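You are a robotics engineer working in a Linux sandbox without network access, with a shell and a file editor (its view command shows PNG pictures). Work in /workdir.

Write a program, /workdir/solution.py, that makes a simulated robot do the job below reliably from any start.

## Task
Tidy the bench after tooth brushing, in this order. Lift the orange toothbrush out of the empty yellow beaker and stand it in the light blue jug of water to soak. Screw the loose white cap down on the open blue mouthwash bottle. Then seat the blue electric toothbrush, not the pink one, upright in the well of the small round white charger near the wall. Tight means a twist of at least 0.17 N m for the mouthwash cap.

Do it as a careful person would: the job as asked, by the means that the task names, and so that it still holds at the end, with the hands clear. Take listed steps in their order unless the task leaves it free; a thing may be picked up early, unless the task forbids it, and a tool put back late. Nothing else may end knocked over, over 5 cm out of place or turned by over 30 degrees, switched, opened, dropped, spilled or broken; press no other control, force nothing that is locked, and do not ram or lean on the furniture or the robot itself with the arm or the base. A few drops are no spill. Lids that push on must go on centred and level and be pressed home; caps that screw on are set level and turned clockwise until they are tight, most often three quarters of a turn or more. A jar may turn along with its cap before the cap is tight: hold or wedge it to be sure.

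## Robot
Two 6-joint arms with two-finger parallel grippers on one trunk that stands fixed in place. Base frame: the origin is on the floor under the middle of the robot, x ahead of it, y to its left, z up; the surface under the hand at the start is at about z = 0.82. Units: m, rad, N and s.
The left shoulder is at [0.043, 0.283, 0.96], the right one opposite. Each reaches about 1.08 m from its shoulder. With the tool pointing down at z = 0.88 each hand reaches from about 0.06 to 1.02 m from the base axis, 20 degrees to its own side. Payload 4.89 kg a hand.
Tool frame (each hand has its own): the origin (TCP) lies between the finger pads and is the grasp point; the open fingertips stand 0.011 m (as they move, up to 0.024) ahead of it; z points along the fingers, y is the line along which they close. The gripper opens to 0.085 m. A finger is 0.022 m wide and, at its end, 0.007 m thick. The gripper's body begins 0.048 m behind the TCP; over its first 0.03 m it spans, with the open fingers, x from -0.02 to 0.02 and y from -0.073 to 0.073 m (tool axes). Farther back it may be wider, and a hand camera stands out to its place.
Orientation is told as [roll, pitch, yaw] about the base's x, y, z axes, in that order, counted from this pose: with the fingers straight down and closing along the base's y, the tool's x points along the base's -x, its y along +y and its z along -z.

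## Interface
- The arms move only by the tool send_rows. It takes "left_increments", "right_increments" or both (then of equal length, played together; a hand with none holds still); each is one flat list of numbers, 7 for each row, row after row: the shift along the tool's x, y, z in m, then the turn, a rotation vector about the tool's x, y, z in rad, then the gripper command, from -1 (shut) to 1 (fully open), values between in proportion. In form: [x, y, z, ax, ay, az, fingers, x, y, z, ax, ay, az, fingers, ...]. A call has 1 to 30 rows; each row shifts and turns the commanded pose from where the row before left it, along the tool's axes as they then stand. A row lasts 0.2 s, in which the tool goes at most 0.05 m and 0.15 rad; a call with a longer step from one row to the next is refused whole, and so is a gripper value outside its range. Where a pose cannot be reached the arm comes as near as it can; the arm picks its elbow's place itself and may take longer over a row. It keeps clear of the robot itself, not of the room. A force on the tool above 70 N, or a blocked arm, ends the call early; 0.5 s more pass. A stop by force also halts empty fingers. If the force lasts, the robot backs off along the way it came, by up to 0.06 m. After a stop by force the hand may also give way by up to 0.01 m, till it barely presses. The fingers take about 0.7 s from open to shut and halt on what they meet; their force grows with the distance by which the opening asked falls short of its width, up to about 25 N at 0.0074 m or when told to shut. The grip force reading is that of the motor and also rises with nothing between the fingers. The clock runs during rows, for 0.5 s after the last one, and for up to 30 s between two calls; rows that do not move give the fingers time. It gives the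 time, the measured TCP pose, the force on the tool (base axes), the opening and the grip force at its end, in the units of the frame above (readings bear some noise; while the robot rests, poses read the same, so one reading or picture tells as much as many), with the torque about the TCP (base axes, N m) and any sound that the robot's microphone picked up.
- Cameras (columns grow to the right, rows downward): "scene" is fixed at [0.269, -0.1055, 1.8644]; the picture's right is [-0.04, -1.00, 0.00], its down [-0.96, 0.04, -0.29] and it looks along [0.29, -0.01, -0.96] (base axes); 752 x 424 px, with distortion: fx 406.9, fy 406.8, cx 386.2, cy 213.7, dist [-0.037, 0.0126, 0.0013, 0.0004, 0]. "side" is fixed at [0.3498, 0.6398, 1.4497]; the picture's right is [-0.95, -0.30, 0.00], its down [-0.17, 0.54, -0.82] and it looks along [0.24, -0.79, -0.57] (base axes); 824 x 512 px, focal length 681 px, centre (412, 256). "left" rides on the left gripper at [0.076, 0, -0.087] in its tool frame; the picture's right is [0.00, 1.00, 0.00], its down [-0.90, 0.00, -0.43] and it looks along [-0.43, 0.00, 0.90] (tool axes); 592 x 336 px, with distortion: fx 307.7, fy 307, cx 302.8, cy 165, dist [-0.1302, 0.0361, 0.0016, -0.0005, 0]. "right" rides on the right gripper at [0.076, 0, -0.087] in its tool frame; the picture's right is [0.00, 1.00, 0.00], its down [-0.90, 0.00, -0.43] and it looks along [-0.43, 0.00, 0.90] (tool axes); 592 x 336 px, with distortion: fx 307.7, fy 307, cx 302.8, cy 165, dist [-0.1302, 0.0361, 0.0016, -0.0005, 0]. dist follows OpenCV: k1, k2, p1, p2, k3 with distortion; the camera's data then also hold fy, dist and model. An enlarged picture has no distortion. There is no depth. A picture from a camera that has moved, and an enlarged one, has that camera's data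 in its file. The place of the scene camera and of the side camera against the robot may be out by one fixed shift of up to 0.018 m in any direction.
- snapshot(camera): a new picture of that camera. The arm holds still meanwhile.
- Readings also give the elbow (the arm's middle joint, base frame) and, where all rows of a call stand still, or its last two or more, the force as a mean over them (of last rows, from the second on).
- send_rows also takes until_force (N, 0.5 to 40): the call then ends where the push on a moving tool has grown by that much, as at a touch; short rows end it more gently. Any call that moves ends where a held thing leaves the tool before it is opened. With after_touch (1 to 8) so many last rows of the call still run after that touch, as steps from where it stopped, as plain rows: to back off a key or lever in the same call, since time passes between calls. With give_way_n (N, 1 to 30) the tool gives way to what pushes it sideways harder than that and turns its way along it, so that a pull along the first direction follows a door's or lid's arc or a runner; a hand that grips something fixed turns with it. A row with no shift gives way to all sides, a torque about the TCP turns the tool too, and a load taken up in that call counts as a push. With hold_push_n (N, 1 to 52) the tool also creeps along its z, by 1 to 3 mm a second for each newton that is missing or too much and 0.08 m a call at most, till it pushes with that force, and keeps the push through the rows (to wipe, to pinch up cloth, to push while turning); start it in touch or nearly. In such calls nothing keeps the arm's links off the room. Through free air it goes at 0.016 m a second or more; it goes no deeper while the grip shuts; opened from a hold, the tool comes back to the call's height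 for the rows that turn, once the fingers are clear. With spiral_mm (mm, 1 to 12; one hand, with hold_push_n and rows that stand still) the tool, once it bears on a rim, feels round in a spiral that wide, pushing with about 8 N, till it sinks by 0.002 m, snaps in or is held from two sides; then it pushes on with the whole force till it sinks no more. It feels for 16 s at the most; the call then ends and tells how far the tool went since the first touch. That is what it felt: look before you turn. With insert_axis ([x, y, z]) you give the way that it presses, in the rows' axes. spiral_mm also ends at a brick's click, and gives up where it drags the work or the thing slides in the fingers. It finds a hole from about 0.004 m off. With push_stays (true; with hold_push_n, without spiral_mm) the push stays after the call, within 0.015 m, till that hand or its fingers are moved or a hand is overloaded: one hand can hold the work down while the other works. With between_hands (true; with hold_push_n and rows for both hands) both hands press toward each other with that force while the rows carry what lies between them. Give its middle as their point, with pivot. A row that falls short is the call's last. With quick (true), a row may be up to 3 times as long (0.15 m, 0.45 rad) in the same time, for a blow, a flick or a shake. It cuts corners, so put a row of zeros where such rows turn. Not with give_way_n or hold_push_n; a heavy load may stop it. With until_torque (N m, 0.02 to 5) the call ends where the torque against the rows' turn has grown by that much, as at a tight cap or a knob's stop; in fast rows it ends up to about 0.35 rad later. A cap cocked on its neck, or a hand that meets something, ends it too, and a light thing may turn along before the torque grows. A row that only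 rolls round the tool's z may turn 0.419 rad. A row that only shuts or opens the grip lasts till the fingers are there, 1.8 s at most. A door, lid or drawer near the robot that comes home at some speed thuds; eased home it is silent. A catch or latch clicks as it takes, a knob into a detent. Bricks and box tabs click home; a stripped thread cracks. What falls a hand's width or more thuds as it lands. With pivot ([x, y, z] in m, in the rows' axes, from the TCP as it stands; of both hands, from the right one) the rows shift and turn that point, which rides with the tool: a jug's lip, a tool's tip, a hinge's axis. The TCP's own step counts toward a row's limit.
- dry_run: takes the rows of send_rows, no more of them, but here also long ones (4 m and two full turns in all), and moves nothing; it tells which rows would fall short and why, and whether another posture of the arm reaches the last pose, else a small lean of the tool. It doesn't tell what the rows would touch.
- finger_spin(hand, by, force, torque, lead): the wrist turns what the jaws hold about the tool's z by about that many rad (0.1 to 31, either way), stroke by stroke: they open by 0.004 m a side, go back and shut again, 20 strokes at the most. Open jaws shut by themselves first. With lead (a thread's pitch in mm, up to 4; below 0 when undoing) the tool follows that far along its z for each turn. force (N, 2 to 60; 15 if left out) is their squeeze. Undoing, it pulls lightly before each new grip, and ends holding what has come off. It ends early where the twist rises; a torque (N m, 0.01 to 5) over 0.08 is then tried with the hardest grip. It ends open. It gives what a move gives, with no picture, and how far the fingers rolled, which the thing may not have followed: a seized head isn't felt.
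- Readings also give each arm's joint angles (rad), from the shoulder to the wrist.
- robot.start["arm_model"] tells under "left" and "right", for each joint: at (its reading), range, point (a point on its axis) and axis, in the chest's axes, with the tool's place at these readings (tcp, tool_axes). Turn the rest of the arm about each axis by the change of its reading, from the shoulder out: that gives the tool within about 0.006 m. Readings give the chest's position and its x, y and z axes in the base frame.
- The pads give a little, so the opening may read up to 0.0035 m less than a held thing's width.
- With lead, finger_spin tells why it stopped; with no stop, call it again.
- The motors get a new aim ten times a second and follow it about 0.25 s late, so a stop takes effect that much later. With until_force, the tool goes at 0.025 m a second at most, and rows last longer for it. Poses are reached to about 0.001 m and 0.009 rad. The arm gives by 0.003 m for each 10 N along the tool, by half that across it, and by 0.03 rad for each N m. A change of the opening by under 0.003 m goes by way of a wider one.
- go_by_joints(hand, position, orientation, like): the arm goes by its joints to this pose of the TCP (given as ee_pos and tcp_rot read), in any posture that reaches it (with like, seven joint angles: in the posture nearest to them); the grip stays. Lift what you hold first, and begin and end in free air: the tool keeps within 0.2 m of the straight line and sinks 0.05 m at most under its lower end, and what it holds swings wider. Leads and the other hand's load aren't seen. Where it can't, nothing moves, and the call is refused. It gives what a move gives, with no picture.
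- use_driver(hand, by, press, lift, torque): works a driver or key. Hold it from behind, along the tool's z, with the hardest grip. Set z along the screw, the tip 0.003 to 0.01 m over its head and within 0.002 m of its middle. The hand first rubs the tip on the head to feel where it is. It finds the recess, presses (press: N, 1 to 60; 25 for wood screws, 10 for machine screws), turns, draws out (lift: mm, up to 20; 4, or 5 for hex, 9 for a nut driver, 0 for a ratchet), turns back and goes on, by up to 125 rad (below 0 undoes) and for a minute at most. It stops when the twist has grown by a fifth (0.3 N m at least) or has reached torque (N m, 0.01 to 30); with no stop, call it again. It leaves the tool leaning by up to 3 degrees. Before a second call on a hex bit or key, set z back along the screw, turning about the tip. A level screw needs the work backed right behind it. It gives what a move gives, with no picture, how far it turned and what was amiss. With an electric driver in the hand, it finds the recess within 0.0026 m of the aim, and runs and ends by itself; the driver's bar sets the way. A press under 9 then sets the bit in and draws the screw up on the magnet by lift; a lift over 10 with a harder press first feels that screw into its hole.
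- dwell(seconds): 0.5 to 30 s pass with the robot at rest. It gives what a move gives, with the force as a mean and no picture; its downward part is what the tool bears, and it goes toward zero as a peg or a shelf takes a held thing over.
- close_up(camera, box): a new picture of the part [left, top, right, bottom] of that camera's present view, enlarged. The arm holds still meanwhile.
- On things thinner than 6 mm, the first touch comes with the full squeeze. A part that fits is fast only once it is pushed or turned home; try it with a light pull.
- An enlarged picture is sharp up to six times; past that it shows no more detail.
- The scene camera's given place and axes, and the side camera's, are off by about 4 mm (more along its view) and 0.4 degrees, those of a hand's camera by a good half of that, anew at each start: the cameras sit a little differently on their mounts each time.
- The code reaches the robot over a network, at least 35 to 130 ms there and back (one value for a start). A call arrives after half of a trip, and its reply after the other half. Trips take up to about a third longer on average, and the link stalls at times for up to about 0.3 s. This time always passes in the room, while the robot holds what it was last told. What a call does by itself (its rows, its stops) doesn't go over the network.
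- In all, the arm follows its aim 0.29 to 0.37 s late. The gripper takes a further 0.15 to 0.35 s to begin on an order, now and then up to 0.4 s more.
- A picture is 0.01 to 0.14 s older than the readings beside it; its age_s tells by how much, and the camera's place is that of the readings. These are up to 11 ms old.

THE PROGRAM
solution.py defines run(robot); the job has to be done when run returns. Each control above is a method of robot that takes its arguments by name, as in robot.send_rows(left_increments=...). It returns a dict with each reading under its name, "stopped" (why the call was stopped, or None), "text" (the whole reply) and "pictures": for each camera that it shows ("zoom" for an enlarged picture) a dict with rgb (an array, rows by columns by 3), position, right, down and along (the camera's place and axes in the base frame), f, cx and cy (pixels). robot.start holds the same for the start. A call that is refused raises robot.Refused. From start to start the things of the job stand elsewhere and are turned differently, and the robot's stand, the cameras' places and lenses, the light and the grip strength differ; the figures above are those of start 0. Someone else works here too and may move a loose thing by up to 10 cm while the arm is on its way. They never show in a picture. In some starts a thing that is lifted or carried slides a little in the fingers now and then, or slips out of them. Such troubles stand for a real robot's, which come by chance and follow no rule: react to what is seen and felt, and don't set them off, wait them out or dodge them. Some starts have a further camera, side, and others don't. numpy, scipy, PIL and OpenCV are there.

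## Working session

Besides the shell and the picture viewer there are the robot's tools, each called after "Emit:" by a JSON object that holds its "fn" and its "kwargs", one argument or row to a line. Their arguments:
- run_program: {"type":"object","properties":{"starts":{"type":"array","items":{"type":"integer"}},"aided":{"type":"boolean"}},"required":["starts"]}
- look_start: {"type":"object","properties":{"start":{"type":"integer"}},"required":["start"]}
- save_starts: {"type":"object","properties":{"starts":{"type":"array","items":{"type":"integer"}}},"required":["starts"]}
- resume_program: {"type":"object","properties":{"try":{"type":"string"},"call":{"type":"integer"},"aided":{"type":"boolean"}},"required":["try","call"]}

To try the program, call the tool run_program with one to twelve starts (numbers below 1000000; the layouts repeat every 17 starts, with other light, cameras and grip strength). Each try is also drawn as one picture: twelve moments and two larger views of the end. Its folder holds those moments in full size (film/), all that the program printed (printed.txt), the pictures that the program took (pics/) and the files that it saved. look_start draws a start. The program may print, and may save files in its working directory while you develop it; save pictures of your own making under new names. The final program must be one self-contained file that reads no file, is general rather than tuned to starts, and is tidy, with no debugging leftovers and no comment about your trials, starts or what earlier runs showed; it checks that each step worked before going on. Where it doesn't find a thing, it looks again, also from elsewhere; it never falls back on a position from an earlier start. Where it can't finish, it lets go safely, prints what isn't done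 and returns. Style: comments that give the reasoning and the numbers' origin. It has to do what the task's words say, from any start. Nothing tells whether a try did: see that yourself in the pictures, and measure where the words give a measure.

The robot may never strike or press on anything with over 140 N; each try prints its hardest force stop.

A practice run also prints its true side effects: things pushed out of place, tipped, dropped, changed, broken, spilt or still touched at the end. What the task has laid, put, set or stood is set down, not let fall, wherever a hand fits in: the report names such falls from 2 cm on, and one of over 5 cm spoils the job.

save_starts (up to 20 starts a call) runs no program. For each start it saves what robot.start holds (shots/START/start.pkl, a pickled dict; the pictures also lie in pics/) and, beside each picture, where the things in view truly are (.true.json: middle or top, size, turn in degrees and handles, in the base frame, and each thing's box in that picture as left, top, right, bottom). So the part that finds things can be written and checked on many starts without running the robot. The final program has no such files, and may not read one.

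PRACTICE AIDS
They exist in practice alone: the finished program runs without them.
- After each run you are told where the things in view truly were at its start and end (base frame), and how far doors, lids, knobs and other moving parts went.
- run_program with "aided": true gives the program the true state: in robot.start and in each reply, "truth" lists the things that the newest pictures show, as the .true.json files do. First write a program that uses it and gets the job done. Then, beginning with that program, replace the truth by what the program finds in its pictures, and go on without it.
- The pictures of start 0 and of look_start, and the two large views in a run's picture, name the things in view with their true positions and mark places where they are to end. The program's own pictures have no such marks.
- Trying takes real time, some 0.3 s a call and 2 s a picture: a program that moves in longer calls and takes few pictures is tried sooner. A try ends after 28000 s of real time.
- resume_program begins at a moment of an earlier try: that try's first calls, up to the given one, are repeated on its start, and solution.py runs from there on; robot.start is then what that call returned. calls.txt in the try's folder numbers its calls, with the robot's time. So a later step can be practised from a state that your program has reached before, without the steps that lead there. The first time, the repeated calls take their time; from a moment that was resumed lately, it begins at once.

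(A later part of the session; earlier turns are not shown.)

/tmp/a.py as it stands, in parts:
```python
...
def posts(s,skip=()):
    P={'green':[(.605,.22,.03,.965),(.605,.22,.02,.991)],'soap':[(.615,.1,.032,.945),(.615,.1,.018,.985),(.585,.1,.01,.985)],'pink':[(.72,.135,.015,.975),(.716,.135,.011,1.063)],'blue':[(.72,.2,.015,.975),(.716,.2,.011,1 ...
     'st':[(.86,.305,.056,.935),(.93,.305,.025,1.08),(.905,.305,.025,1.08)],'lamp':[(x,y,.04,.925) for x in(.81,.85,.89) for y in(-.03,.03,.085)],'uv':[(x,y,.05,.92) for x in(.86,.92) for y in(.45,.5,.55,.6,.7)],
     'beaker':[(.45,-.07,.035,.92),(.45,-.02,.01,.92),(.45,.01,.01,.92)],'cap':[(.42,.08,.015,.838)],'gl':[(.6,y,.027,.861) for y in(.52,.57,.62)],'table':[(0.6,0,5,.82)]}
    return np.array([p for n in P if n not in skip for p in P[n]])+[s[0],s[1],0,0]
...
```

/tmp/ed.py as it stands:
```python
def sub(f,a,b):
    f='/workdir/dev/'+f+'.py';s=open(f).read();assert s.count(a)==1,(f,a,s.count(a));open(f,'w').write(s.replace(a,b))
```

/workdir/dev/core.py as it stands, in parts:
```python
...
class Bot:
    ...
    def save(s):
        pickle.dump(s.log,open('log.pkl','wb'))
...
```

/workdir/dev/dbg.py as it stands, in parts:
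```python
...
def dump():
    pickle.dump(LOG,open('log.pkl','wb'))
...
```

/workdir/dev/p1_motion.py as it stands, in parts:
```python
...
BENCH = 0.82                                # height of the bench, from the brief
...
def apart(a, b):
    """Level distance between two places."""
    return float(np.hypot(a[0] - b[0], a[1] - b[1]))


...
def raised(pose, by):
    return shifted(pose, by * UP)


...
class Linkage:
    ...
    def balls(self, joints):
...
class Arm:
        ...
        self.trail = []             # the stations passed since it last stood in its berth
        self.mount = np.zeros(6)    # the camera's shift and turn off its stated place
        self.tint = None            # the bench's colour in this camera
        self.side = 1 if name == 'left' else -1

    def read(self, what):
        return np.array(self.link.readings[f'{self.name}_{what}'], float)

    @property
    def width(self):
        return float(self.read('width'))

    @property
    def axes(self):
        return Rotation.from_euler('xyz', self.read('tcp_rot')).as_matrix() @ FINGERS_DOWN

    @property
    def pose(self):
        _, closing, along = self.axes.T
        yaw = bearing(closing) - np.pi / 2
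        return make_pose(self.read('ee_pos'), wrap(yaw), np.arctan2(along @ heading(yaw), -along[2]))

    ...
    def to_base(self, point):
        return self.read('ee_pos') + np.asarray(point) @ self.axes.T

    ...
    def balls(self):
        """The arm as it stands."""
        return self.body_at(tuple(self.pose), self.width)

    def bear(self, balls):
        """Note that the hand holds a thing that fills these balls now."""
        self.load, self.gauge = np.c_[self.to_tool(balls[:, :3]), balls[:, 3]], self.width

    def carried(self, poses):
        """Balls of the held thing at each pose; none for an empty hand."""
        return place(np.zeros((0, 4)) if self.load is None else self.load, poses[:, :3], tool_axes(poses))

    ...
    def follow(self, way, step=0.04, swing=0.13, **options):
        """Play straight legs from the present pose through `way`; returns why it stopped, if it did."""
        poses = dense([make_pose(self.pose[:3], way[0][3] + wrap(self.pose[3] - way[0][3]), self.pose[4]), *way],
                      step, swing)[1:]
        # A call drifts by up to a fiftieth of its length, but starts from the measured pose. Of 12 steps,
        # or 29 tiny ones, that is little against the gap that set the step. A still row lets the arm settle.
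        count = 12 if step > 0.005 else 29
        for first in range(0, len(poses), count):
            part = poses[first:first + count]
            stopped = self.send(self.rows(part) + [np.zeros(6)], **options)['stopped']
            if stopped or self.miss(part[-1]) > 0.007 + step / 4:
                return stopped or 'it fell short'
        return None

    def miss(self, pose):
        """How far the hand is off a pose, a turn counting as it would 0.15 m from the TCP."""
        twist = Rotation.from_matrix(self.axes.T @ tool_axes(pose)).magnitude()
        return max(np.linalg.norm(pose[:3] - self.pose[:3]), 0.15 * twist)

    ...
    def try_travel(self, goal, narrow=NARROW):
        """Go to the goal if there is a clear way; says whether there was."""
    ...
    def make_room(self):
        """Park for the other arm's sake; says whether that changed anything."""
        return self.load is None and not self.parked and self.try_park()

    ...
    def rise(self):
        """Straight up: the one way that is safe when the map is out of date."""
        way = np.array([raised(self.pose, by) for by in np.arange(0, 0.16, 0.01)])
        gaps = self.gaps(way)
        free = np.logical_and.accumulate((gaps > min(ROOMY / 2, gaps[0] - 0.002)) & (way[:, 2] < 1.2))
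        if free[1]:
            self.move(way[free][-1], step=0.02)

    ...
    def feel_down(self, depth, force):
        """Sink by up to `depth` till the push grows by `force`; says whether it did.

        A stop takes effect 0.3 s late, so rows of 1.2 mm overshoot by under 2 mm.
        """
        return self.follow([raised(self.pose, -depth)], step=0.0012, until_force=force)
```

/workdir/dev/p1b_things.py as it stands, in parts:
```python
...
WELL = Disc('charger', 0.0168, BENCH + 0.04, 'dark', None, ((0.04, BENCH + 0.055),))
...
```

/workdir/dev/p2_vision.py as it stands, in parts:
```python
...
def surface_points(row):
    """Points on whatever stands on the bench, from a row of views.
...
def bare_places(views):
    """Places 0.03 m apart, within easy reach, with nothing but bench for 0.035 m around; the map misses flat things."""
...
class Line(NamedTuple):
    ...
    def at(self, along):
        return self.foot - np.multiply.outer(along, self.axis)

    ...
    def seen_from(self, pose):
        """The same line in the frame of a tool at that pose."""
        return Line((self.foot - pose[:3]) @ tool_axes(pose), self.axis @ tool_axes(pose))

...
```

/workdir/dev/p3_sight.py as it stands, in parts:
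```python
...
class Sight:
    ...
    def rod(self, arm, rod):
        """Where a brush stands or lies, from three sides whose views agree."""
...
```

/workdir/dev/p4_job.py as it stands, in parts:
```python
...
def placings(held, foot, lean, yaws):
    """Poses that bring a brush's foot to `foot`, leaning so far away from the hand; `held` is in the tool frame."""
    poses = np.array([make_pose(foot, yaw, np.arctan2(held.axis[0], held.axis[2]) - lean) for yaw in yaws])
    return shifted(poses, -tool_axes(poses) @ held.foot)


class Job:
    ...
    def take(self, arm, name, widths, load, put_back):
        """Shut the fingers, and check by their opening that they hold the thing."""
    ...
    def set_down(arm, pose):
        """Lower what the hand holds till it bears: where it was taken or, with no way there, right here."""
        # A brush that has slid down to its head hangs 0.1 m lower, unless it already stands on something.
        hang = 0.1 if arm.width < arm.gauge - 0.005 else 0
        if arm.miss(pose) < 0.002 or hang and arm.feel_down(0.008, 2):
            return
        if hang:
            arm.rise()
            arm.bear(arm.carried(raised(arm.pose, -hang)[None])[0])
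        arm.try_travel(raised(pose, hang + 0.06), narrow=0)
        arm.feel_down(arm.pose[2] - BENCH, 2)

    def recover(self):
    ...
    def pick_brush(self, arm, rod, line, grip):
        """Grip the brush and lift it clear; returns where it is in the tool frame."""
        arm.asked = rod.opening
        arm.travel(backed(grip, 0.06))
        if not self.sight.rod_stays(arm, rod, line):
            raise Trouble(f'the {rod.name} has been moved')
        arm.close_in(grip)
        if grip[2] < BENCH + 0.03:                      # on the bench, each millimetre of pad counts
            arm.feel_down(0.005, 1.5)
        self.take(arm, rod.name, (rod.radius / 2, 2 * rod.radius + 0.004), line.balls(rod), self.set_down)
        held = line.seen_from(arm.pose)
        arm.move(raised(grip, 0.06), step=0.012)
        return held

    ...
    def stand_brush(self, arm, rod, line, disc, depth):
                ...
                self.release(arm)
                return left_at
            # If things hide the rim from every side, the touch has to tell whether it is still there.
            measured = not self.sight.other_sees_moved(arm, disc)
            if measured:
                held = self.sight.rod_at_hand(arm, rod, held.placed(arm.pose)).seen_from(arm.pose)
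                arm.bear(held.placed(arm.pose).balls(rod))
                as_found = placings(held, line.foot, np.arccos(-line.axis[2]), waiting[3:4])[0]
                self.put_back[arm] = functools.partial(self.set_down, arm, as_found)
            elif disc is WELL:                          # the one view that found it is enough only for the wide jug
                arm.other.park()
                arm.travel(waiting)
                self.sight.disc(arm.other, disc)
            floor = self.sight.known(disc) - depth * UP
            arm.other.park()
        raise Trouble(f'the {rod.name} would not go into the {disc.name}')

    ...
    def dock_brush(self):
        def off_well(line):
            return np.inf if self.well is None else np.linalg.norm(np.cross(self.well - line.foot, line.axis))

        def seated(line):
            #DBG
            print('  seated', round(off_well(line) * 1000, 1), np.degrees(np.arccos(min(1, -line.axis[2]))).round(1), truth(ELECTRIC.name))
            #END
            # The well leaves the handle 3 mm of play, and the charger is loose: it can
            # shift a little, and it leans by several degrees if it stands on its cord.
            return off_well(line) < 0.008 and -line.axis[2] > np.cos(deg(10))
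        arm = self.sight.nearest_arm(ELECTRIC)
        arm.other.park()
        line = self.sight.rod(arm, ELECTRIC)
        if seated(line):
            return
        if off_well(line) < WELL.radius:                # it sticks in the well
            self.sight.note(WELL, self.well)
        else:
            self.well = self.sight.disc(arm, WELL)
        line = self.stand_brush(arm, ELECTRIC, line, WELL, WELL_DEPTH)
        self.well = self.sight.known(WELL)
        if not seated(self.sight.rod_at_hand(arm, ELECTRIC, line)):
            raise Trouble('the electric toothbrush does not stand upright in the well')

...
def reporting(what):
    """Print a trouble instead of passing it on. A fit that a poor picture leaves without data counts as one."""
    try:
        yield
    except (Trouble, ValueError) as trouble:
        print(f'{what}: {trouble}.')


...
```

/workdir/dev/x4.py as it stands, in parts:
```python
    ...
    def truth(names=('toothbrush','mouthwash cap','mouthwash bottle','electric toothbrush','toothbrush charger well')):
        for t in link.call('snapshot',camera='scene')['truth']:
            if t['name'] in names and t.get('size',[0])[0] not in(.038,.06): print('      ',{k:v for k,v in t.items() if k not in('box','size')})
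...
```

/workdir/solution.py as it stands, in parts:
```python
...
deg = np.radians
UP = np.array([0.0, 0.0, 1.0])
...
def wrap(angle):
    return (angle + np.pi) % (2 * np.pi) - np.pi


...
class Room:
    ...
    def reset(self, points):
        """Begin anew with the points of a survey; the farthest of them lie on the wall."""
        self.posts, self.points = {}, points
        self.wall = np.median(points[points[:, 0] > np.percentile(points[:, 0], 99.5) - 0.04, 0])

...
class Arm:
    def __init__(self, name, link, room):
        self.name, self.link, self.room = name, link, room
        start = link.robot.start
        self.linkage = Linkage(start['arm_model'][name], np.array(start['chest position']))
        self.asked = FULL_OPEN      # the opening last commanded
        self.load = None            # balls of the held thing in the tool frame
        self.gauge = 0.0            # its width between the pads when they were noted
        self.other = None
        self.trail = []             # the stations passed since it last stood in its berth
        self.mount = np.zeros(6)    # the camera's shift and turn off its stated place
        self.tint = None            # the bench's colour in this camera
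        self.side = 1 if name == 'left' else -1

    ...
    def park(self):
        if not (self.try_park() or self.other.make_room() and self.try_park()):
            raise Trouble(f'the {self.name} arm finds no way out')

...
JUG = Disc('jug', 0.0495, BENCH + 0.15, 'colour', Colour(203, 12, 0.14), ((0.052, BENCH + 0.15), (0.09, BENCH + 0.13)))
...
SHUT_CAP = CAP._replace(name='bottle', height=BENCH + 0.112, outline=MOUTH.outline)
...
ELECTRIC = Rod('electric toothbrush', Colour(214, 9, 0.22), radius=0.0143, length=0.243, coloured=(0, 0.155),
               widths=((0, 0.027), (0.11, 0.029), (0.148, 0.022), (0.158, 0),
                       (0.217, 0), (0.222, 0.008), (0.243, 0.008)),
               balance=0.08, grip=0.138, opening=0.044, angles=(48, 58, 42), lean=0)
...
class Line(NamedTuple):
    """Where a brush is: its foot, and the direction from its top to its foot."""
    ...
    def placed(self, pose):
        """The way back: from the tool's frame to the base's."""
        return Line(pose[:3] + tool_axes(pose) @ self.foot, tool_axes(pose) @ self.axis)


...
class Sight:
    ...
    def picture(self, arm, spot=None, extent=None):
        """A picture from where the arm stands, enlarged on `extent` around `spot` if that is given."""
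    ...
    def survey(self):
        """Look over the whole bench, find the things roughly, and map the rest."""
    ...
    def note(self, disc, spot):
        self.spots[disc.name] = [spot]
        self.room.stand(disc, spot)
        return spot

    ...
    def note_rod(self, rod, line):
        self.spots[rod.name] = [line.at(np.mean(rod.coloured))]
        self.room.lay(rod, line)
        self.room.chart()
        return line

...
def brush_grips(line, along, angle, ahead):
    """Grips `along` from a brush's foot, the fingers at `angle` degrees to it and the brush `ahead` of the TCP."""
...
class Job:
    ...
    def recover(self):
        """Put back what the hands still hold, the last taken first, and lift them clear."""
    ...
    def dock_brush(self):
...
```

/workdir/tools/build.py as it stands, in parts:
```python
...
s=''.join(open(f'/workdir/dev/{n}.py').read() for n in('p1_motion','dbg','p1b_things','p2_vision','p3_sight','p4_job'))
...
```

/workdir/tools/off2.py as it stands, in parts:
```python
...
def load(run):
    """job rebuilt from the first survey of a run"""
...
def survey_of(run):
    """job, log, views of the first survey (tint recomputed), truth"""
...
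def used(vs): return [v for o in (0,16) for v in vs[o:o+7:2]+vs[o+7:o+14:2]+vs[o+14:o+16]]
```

```bash
cd /workdir; python3 - <<'E'
from PIL import Image, ImageDraw
import glob
names="336_zoom 339_zoom 346_left 364_zoom 365_zoom 366_right 373_zoom 381_zoom 385_zoom 386_left 389_zoom 392_right 396_zoom 525_left 530_left 539_zoom 549_zoom 558_zoom".split()
W,H=500,284
im=Image.new('RGB',(W*3,H*6))
for i,n in enumerate(names):
    p=Image.open(f'runs/042_start602/pics/{n}.png').convert('RGB').resize((W,H))
    ImageDraw.Draw(p).text((3,3),n,fill=(255,255,0))
    im.paste(p,(i%3*W,i//3*H))
im.save('out/m602.png')
E
```

```text
(no output)
```

View /workdir/out/m602.png

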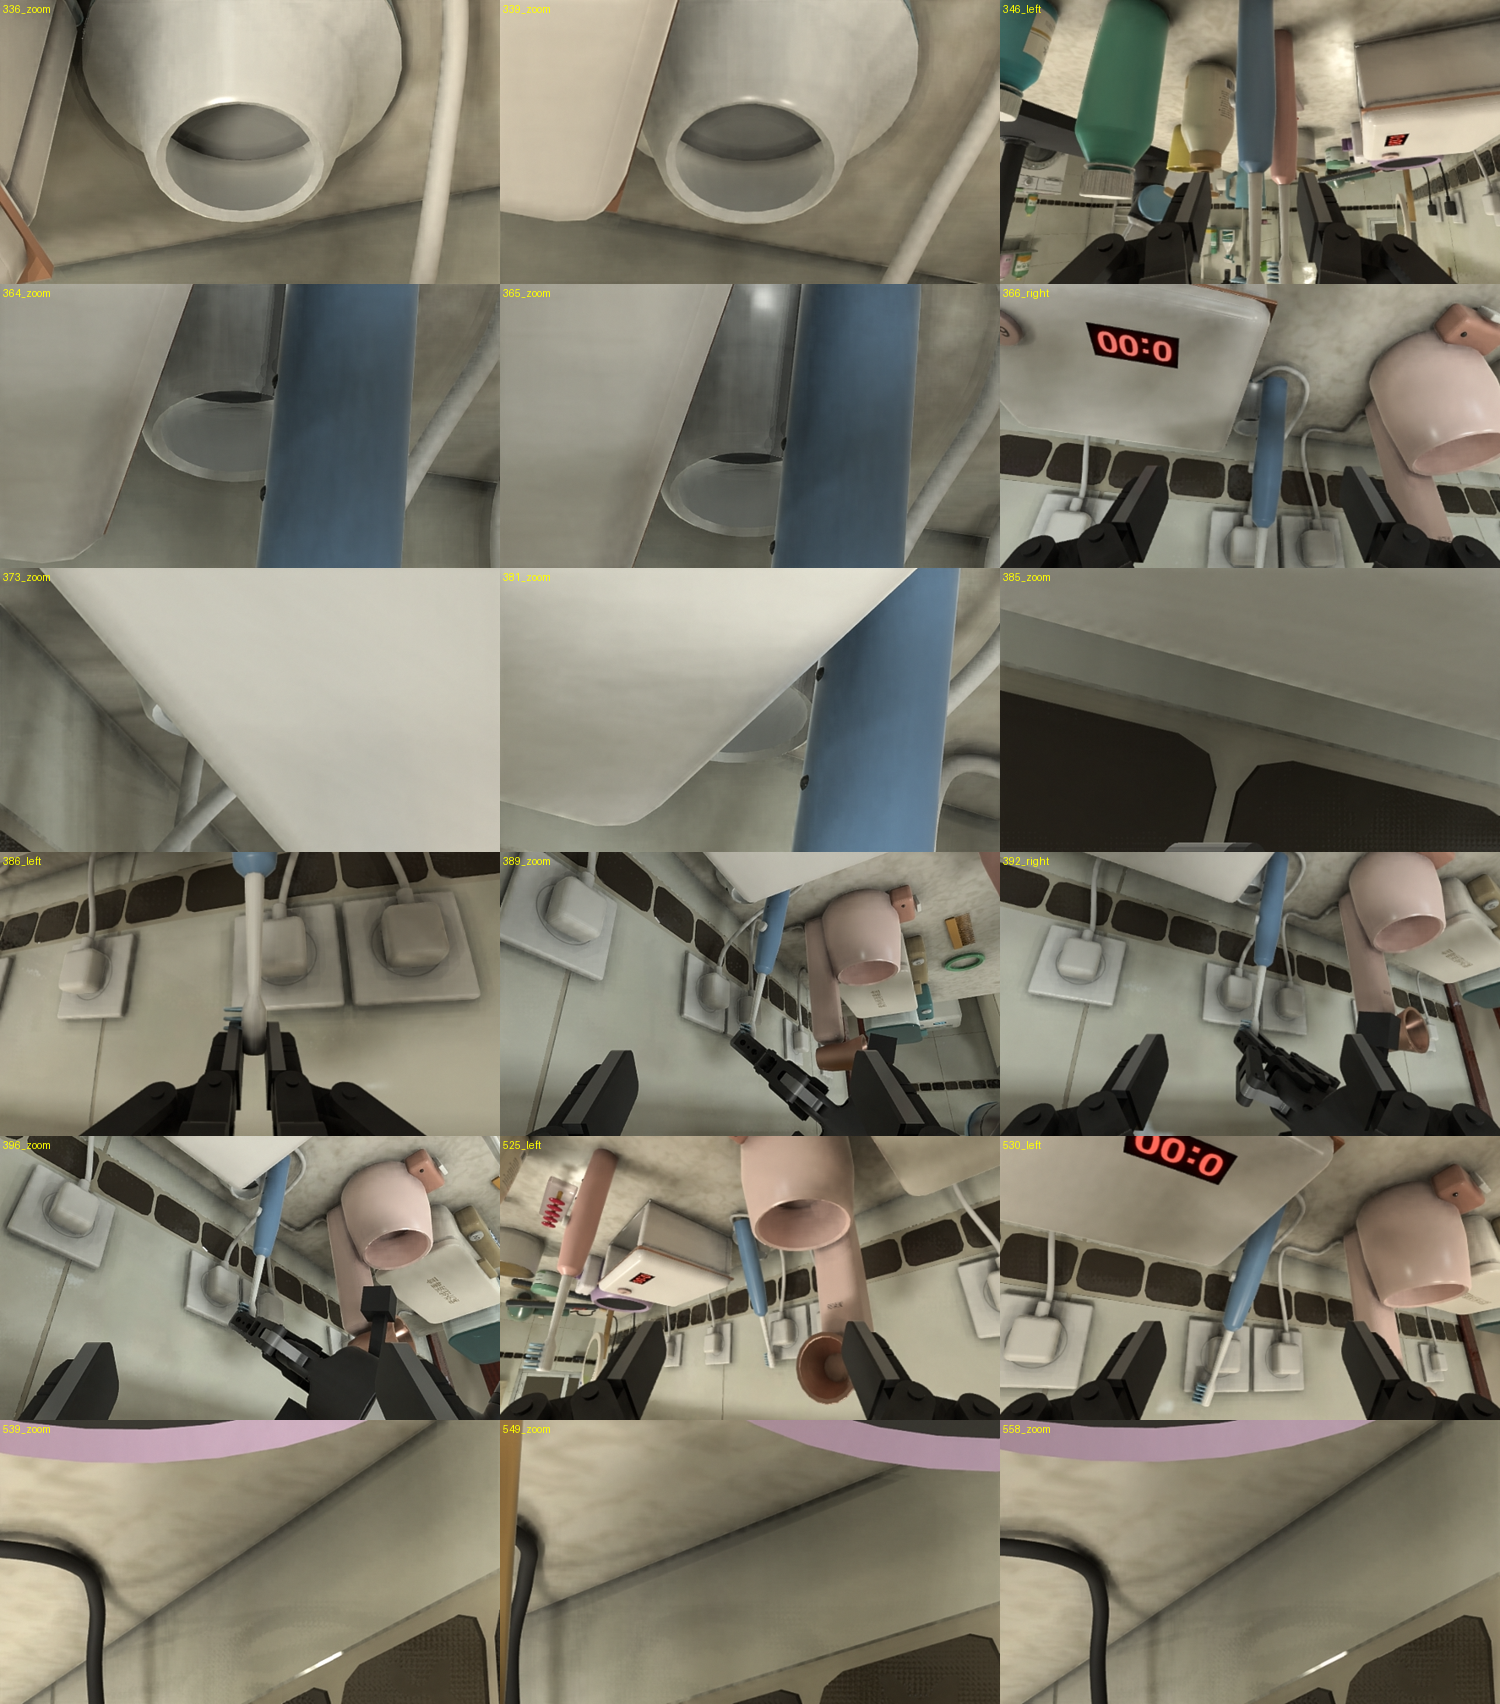

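```bash
cd /workdir; cat dev/dbg.py; cat dev/x7.py; cat tools/build.py; cat /tmp/ed.py; sed -n 295,365p runs/042_start602/calls.txt | paste -sd' ' | fold -w 200 >/dev/null; python3 tools/build.py; sed -n 1,80p tools/off2.py
```

```text
#DBG
import pickle, time
LOG=[];SCORES={};TRUTH={}
def dump():
    pickle.dump(LOG,open('log.pkl','wb'))
def note_truth(reply):
    for t in reply.get('truth') or []:
        n,size=t['name'],t.get('size',[0])
        if n=='mouthwash cap' and max(size)>.034 or n=='mouthwash bottle' and max(size)>.13: continue
        if n=='electric toothbrush':
            if 'pink' not in TRUTH and round(t['centre'][1]*1000)%10==5: TRUTH['pink']=t
            if 'pink' in TRUTH and np.linalg.norm(np.subtract(t['centre'],TRUTH['pink']['centre']))<.01: continue
        TRUTH[n]=t
def truth(n):
    t=TRUTH.get({'jug':'jug','bottle':'mouthwash bottle','cap':'mouthwash cap','charger':'toothbrush charger well','orange toothbrush':'toothbrush'}.get(n,n))
    return t and (t.get('centre',t.get('top')),t.get('yaw'),t.get('tilt'))
WATCH={}
def watch(link):
    for arm,w in WATCH.items():
        t=truth(w[0])
        if t and arm.asked==0 and link.readings.get('truth') is not None:
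            p=arm.to_tool(t[0])
            if w[1] is None: w[1]=p
            if np.linalg.norm(p-w[1])>.004:
                print('  SLID',w[0],((p-w[1])*1000).round(1),'t',link.readings['t'],'w',arm.width,t); w[1]=p
np.set_printoptions(precision=4,suppress=True,linewidth=160)
#END


# practice only: let go of a thing part way through its carry
_follow = Arm.follow
def follow(self, way, *a, **k):
    w = WATCH.get(self)
    if not hasattr(self.link, 'drops'):
        rng = np.random.default_rng(int(abs(self.link.robot.start['left_ee_pos'][0]) * 1e4 + abs(self.link.robot.start['right_ee_pos'][1]) * 1e5))
        self.link.drops = {n: int(rng.choice(c)) for n, c in DROP.items()}; print('DROPS', self.link.drops)
    d = self.link.drops
    if w and w[0] in d and self.load is not None:
        d[w[0]] -= 1
        if d[w[0]] < 0:
            del d[w[0]]; self.asked = .045; _follow(self, dense([make_pose(self.pose[:3], way[0][3] + wrap(self.pose[3] - way[0][3]), self.pose[4]), *way], .02, .07)[1:4], *a, **k); self.set_fingers(.045); self.set_fingers(0); print('DROPPED', w[0], self.pose)
            return 'the held thing left the tool'
    return _follow(self, way, *a, **k)
Arm.follow = follow
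DROP = {'electric toothbrush': [1, 2, 3, 4]}
"""build.py [final]: concatenate the parts into solution.py"""
import sys,re
s=''.join(open(f'/workdir/dev/{n}.py').read() for n in('p1_motion','dbg','p1b_things','p2_vision','p3_sight','p4_job'))
if 'final' in sys.argv: s=re.sub(r'^ *#DBG\n.*?^ *#END\n','',s,flags=re.S|re.M)
open('/workdir/solution.py','w').write(s);compile(s,'solution.py','exec');print(s.count('\n'),'lines')
def sub(f,a,b):
    f='/workdir/dev/'+f+'.py';s=open(f).read();assert s.count(a)==1,(f,a,s.count(a));open(f,'w').write(s.replace(a,b))
2071 lines
import pickle,sys,time,re,os
os.environ.setdefault('OMP_NUM_THREADS','1')
src=''.join(open(f'/workdir/dev/{n}.py').read() for n in('p1_motion','dbg','p1b_things','p2_vision','p3_sight','p4_job'))
exec(compile(src,'dev','exec'))
def load(run):
    """job rebuilt from the first survey of a run"""
    log=pickle.load(open(f'/workdir/runs/{run}/log.pkl','rb'))
    n=int(run.split('start')[1])%17
    class Rb:
        start=pickle.load(open(f'/workdir/shots/{n}/start.pkl','rb'));Refused=KeyError
    job=Job(Rb);job.link.readings=dict(Rb.start)
    for a in job.arms:
        e=[e for e in log if e.get('arm')==a.name][-1];a.mount,a.tint=e['mount'],e['tint']
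    return job,log
def view_of(job,e):
    return View(e['picture'],job.arms[e['arm']=='right'],e['balls'])
def put(job,arm,pose,width=.085):
    r=job.link.readings;r[f'{arm.name}_ee_pos']=pose[:3];r[f'{arm.name}_width']=width
    r[f'{arm.name}_tcp_rot']=Rotation.from_matrix(tool_axes(pose)@FINGERS_DOWN).as_euler('xyz')
def survey_of(run):
    """job, log, views of the first survey (tint recomputed), truth"""
    job,log=load(run); sv=[e for e in log if 'picture' in e][:32]; vs=[view_of(job,e) for e in sv]; T={}
    for e in sv:
        for k,t in e['truth'].items(): T.setdefault(k,t)
    for a,o in ((job.arms[1],0),(job.arms[0],16)):
        a.tint=bench_tint(vs[o:o+7])
        if not np.any(a.mount): a.mount=calibrate(vs[o+1:o+7:2]+vs[o+14:o+16])
    return job,log,vs,T
def used(vs): return [v for o in (0,16) for v in vs[o:o+7:2]+vs[o+7:o+14:2]+vs[o+14:o+16]]
```

Emit:
{"fn": "run_program", "kwargs": {
  "starts": [602],
  "aided": true
}}

```text
start 602: the program ran to its end; ended at 501 s after 353 calls; force stops 0; side effects: none; picture: runs/043_start602/film.png
truly, at the start (base frame, m): toothbrush middle [0.5, -0.072, 0.918], turned -90.0 degrees; mouthwash bottle middle [0.574, 0.277, 0.874], turned 30.0 degrees; electric toothbrush middle [0.77, 0.2, 0.941], turned -90.0 degrees; toothbrush charger well top [1.026, 0.136, 0.834], turned 101.0 degrees; mouthwash cap middle [0.655, 0.22, 0.982], turned -90.0 degrees; hand soap pump middle [0.654, 0.1, 0.975], slid to -0.0 (shut 0.0, open 0.012); mouthwash bottle middle [0.655, 0.22, 0.904], turned -90.0 degrees; beaker middle [0.5, -0.07, 0.865], turned -90.0 degrees; nail polish cap middle [0.65, -0.05, 0.858], turned -90.0 degrees; toothbrush key middle [0.753, 0.2, 0.92], slid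 to -0.0 (shut 0.0, open 0.003); nail polish bottle middle [0.65, -0.05, 0.837], turned -90.0 degrees; hand soap bottle middle [0.665, 0.1, 0.886], turned -90.0 degrees; mouthwash cap middle [0.47, 0.08, 0.829], turned -90.0 degrees; toothbrush key middle [0.753, 0.135, 0.92], slid to -0.0 (shut 0.0, open 0.003); wax pot middle [0.69, -0.222, 0.864], turned -110.0 degrees; gel nail tip middle [0.74, -0.033, 0.849], turned -90.0 degrees
truly, at the end (base frame, m): toothbrush middle [0.486, -0.453, 0.909], turned -148.0 degrees; mouthwash bottle middle [0.574, 0.278, 0.874], turned 30.0 degrees; electric toothbrush middle [1.025, 0.137, 0.955], turned -3.0 degrees; toothbrush charger well top [1.026, 0.136, 0.834], turned 101.0 degrees; water jug middle [0.468, -0.452, 0.895], turned 149.0 degrees
truly, parts that move: hand soap pump slides from 0 (shut) to 12 (open) mm: -0 at the start, -0 to -0 on the way, -0 at the end; toothbrush key slides from 0 (shut) to 3 (open) mm: -0 at the start, -0 to -0 on the way, -0 at the end; sun cream flip lid turns from 0 (shut) to 150 (open) degrees: -0 at the start, -0 to -0 on the way, -0 at the end; hand cream flip lid turns from 0 (shut) to 150 (open) degrees: -0 at the start, -0 to -0 on the way, -0 at the end; baby oil flip cap turns from 0 (shut) to 150 (open) degrees: -0 at the start, -0 to -0 on the way, -0 at the end; nail lamp key slides from 0 (shut) to 3 (open) mm: -0 at the start, -0 to -0 on the way, -0 at the end; makeup mirror head turns from 0 (shut) to 35 (open) degrees: -0 at the start, -0 to -0 on the way, -0 at the end; straightener arm turns from -9 (shut) to 0 (open) degrees: -9 at the start, -9 to -9 on the way, -9 at the end
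  SLID orange toothbrush [ 3.3 -1.2  4.6] t 162.5 w 0.0118 ([0.487, -0.456, 1.123], -143.0, 84)
DONE soak_brush 211.1 25
The cap is tight: it bore a twist of 0.27 N m.
DONE cap_bottle 391.4 27
DONE dock_brush 486.8 31
The bench is tidy.
```

```bash
cd /workdir; cp -r dev dev_v4; python3 - <<'E'
exec(open('/tmp/ed.py').read())
sub('p1_motion','''    def carried(self, poses):''','''    @property
    def slid(self):
        """Whether the fingers have closed on a thinner part of the held thing; their pads give only 3.5 mm."""
        return self.load is not None and self.width < self.gauge - 0.005

    def carried(self, poses):''')
sub('p1_motion','''            part = poses[first:first + count]
''','''            if self.slid:
                return 'what it holds has slid in the fingers'
            part = poses[first:first + count]
''')
sub('p4_job','''        # A brush that has slid down to its head hangs 0.1 m lower, unless it already stands on something.
        hang = 0.1 if arm.width < arm.gauge - 0.005 else 0
        if arm.miss(pose) < 0.002 or hang and arm.feel_down(0.008, 2):
            return
        if hang:
            arm.rise()
            arm.bear(arm.carried(raised(arm.pose, -hang)[None])[0])
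        arm.try_travel(raised(pose, hang + 0.06), narrow=0)
        arm.feel_down(arm.pose[2] - BENCH, 2)
''','''        arm.gauge = arm.width
        if arm.miss(pose) > 0.002:
            arm.try_travel(raised(pose, 0.06), narrow=0)
            arm.feel_down(arm.pose[2] - BENCH, 2)

    def return_brush(self, rod, line, arm, pose):
        """Put a brush back on `line`, where the hand had it at `pose`, even if it has slid down to its head."""
        if arm.slid:
            arm.gauge = arm.width
            if apart(arm.pose, pose) < 0.01 and arm.feel_down(0.008, 2):    # its foot is in its place
                return
            # It hangs 0.1 m lower now, and askew if its foot has dragged: the other hand must measure it.
            pose = raised(pose, 0.1)
            arm.rise()
            arm.bear(arm.carried(raised(arm.pose, -0.1)[None])[0])
            arm.other.make_room()
            arm.try_travel(raised(pose, 0.06), narrow=0)
            with reporting('Could not see how it hangs'):
                self.sight.spots[rod.name] = [arm.to_base(arm.load[:len(arm.load) * 2 // 3, :3].mean(0))]
                hanging = self.sight.rod(arm.other, rod)
                del self.room.posts[rod.name]
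                arm.bear(hanging.balls(rod))
                pose = placings(hanging.seen_from(arm.pose), line.foot, np.arccos(-line.axis[2]), pose[3:4])[0]
                #DBG
                print('  hanging', hanging, 'mid', hanging.at(rod.length / 2), truth(rod.name), 'pose', pose, arm.pose)
                #END
            arm.other.make_room()
        self.set_down(arm, pose)
''')
sub('p4_job','''        self.take(arm, rod.name, (rod.radius / 2, 2 * rod.radius + 0.004), line.balls(rod), self.set_down)
''','''        self.take(arm, rod.name, (rod.radius / 2, 2 * rod.radius + 0.004), line.balls(rod),
                  functools.partial(self.return_brush, rod, line))
''')
sub('p4_job','''functools.partial(self.set_down, arm, as_found)''','''functools.partial(self.return_brush, rod, line, arm, as_found)''')
sub('p4_job','''        if off_well(line) < WELL.radius:                # it sticks in the well
''','''        if off_well(line) < 3 * WELL.radius:            # it sticks in the well or leans across it, and so hides it
''')
E
cat > /tmp/mk602.py <<'E'
import sys; sys.path.insert(0,'/workdir/tools')
exec(open('/workdir/tools/off2.py').read())
job,log,vs,T=survey_of('043_start602')
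pts=[]
for o in (0,16):
    pts+= [surface_points(vs[o:o+7]), surface_points(vs[o+7:o+14])]
pts=np.vstack(pts)
st=dict(points=pts.astype(np.float32),bare=bare_places(used(vs)),arms={a.name:(a.mount,a.tint) for a in job.arms},start=pickle.load(open('/workdir/shots/7/start.pkl','rb'))['arm_model'])
print(len(pts)); pickle.dump(st,open('/workdir/out/state602.pkl','wb'))
E
python3 /tmp/mk602.py; grep -n -A12 "DONE cap_bottle" runs/043_start602/dbg.txt | cut -c1-220; python3 - <<'E'
import json
for n in ('346_left','386_left'):
    d=json.load(open(f'/workdir/runs/042_start602/pics/{n}.json')); print({k:d[k] for k in d if k in('position','along','right')})
E
```

```text
317840
145:DONE cap_bottle 391.4 27
146-   left travel to [0.701 0.082 1.106] [60. 18.] gaps [0.04, 0.04] t 391.4
147-   left travel to [0.769 0.337 1.106] [-90.  18.] gaps [0.036] t 398.7
148-   left travel to [0.595 0.3   1.035] [-30.  42.] gaps [0.04] t 405.0
149-   rod electric toothbrush 3297 [[0.7683, 0.2012, 0.82], [0.7693, 0.2012, 0.973]] len 0.153 std [0.0419 0.0077 0.0065] skew 0.008
150-     mid_plane [0.   0.   1.01 1.  ]
151-     mid_plane [ 0.   -1.    1.01  1.  ]
152-     mid_plane [0.5 0.  1.  1. ]
153-     fit_rod rank 2 of 3 miss 0.5
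154-     mid_plane [0.5  0.5  1.01 1.  ]
155-     mid_plane [0.5  0.5  1.01 1.  ]
156-     mid_plane [-0.5 -0.5  1.   1. ]
157-     fit_rod rank 2 of 3 miss 0.5
{'position': [0.8332, 0.3562, 1.0062], 'right': [0.9255, -0.3786, -0.0022], 'along': [-0.3635, -0.8869, -0.2851]}
{'position': [0.9089, 0.1716, 1.0752], 'right': [0.256, 0.9667, -0.0057], 'along': [0.9295, -0.2478, -0.2735]}
```

Emit:
{"fn": "save_starts", "kwargs": {
  "starts": [602]
}}

```text
shots/602: start.pkl, pics/000_scene.true.json, pics/000_right.true.json, pics/000_left.true.json, pics/000_side.true.json
```

```bash
cd /workdir; sed -n 158,185p runs/043_start602/dbg.txt | grep -v mid_plane | cut -c1-200; cat > dev/x10.py <<'E'


# practice only: carry on from a moment at which the left hand holds the electric brush
def run_(robot):
    import zlib, base64
    st = pickle.loads(zlib.decompress(base64.b64decode(STATE)))
    class R:
        Refused = robot.Refused
        start = {**robot.start, **st['start']}
        def __getattr__(self, n): return getattr(robot, n)
    job = Job(R()); s = job.sight; arm = job.arms[0]
    print('width', arm.width, arm.pose, arm.read('ft_force'), 'other', arm.other.pose)
    for a in job.arms: a.mount, a.tint = st['arms'][a.name]
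    job.room.reset(st['points'].astype(float) / 1000); s.bare = st['bare']
    job.well = s.note(WELL, np.array([1.026, .136, .86]))
    s.note(JUG, np.array([.468, -.452, .97])); s.note(SHUT_CAP, np.array([.574, .277, .932]))
    line = Line(np.array([.77, .2, .82]), -UP); s.note_rod(ELECTRIC, line); del job.room.posts[ELECTRIC.name]
    grips = brush_grips(line, .138, np.degrees(arm.pose[4]), .008); grip = grips[np.argmin(np.abs(wrap(grips[:, 3] - deg(-112.5))))]
    arm.asked = 0; arm.bear(line.seen_from(grip).placed(arm.pose).balls(ELECTRIC)); arm.gauge = .0255
    job.openings[arm] = .044; job.put_back[arm] = functools.partial(job.return_brush, ELECTRIC, line, arm, grip)
    job.capped = True
    job.recover()
    for a in job.arms: s.picture(a)
    for _ in range(2):
        with reporting('Trouble'):
            s.survey(); job.dock_brush(); print('DONE'); break
        job.recover()
    for a in job.arms: a.park()
E
cat > /tmp/b602.py <<'E'
import pickle,zlib,base64,numpy as np,os,sys
st=pickle.load(open('/workdir/out/state602.pkl','rb')); s0=pickle.load(open('/workdir/shots/602/start.pkl','rb'))
st['points']=np.round(st['points']*1000).astype(np.int16)
pics={k:{**{x:v[x] for x in('cx','cy','f','dist')},'rgb':np.zeros(v['rgb'].shape[:2]+(0,))} for k,v in s0['pictures'].items() if k in('left','right')}
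st['start']={'arm_model':s0['arm_model'],'chest position':s0['chest position'],'pictures':pics}
os.system('python3 /workdir/tools/build.py')
open('/workdir/solution.py','a').write(open('/workdir/dev/'+sys.argv[1]).read()+'\nSTATE = '+repr(base64.b64encode(zlib.compress(pickle.dumps(st))))+'\n')
E

```

```text
  rod electric toothbrush [0.7691 0.2014 0.82   0.769  0.201  0.9415 0.769  0.2006 1.063 ] ([0.77, 0.2, 0.941], -90.0, 0)
  seated inf 0.2 ([0.77, 0.2, 0.941], -90.0, 0)
   left travel to [0.873 0.136 1.063] [ 0. 18.] gaps [0.04, 0.04] t 408.1
     fit charger [1.0277 0.1371 0.0179] on 84 of 90
   left travel to [0.875 0.289 1.128] [-45.  18.] gaps [0.04, 0.036] t 414.4
     fit charger [1.0273 0.1356 0.0178] on 85 of 90
  disc charger left [1.0258 0.1371 0.862 ] miss 0.08 ([1.026, 0.136, 0.834], 101.0, None)
    grip 0.008 [-105.   48.] 0.025 stand 0.007
    grip 0.013 [-105.   48.] 0.03 stand 0.01
    grip 0.013 [-105.   48.] 0.034 stand 0.01
    grip 0.008 [-105.   58.] 0.026 stand 0.007
    grip 0.013 [-105.   58.] 0.03 stand 0.011
    grip 0.013 [-105.   58.] 0.034 stand 0.011
    grip 0.008 [-105.   42.] 0.025 stand 0.007
    grip 0.013 [-112.   42.] 0.03 stand 0.01
    grip 0.013 [-105.   42.] 0.034 stand 0.011
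   left travel to [0.782 0.25  1.004] [-105.   48.] gaps [0.031, 0.04, 0.024] t 418.4
  stays electric toothbrush [0.0014 0.0008] [0. 0. 0.] ([0.77, 0.2, 0.941], -90.0, 0)
   left travel to [1.02  0.139 1.075] [-15.  48.] gaps [0.009, 0.04, 0.04, 0.012] t 433.1
   right travel to [0.884 0.099 0.999] [15. 30.] gaps [0.04, 0.031, 0.027] t 444.5
     fit charger [1.0262 0.1367 0.0176] on 64 of 90
  stays charger [1.0262 0.1367 0.862 ] [1.0258 0.1371 0.862 ] ([1.026, 0.136, 0.834], 101.0, None)
   right travel to [ 0.917 -0.053  1.13 ] [60. 42.] gaps [0.029] t 453.9
     fit_rod rank 2 of 2 miss 0.0
   right travel to [ 0.35 -0.6   1.2 ] [0. 0.] gaps [0.04] t 456.9
```

```bash
cd /workdir; sed -i 's/deg(-112.5)/deg(-105)/' dev/x10.py; python3 /tmp/b602.py x10.py; ls -la solution.py
```

```text
2098 lines
-rw-r--r-- 1 agent agent 1415591 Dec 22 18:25 solution.py
```

Emit:
{"fn": "resume_program", "kwargs": {
  "try": "042_start602",
  "call": 317,
  "aided": true
}}

```text
start 602: the program ran to its end; ended at 1010 s after 433 calls; force stops 0; side effects: ebrush1 tipped; picture: runs/045_start602/film.png
truly, at the start (base frame, m): toothbrush middle [0.5, -0.072, 0.918], turned -90.0 degrees; mouthwash bottle middle [0.574, 0.277, 0.874], turned 30.0 degrees; electric toothbrush middle [0.77, 0.2, 0.941], turned -90.0 degrees; toothbrush charger well top [1.026, 0.136, 0.834], turned 101.0 degrees; mouthwash cap middle [0.655, 0.22, 0.982], turned -90.0 degrees; hand soap pump middle [0.654, 0.1, 0.975], slid to -0.0 (shut 0.0, open 0.012); mouthwash bottle middle [0.655, 0.22, 0.904], turned -90.0 degrees; beaker middle [0.5, -0.07, 0.865], turned -90.0 degrees; nail polish cap middle [0.65, -0.05, 0.858], turned -90.0 degrees; toothbrush key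 middle [0.753, 0.2, 0.92], slid to -0.0 (shut 0.0, open 0.003); nail polish bottle middle [0.65, -0.05, 0.837], turned -90.0 degrees; hand soap bottle middle [0.665, 0.1, 0.886], turned -90.0 degrees; mouthwash cap middle [0.47, 0.08, 0.829], turned -90.0 degrees; toothbrush key middle [0.753, 0.135, 0.92], slid to -0.0 (shut 0.0, open 0.003); wax pot middle [0.69, -0.222, 0.864], turned -110.0 degrees; gel nail tip middle [0.74, -0.033, 0.849], turned -90.0 degrees
truly, at the end (base frame, m): toothbrush middle [0.486, -0.454, 0.909], turned -147.0 degrees; mouthwash bottle middle [0.574, 0.277, 0.874], turned 31.0 degrees; electric toothbrush middle [0.715, 0.317, 0.835], turned -165.0 degrees; toothbrush charger well top [1.028, 0.136, 0.834], turned 101.0 degrees; water jug middle [0.468, -0.452, 0.895], turned 149.0 degrees
truly, parts that move: hand soap pump slides from 0 (shut) to 12 (open) mm: -0 at the start, -0 to -0 on the way, -0 at the end; toothbrush key slides from 0 (shut) to 3 (open) mm: -0 at the start, -0 to -0 on the way, -0 at the end; sun cream flip lid turns from 0 (shut) to 150 (open) degrees: -0 at the start, -0 to -0 on the way, -0 at the end; hand cream flip lid turns from 0 (shut) to 150 (open) degrees: -0 at the start, -0 to -0 on the way, -0 at the end; baby oil flip cap turns from 0 (shut) to 150 (open) degrees: -0 at the start, -0 to -0 on the way, -0 at the end; nail lamp key slides from 0 (shut) to 3 (open) mm: -0 at the start, -0 to -0 on the way, -0 at the end; makeup mirror head turns from 0 (shut) to 35 (open) degrees: -0 at the start, -0 to -0 on the way, -0 at the end; straightener arm turns from -9 (shut) to 0 (open) degrees: -9 at the start, -9 to -9 on the way, -9 at the end
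width 0.0114 [ 1.0195  0.1409  1.0743 -0.2615  0.839 ] [-0.8  0.6 -1.1] other [ 0.3514 -0.5974  1.2009  0.004
Trouble: the charger is not to be seen.
  SLID electric toothbrush [ 4.  -0.   5.4] t 915.2 w 0.0253 ([0.843, 0.22, 1.095], 44.0, 20)
Trouble: the charger is not to be seen.
```

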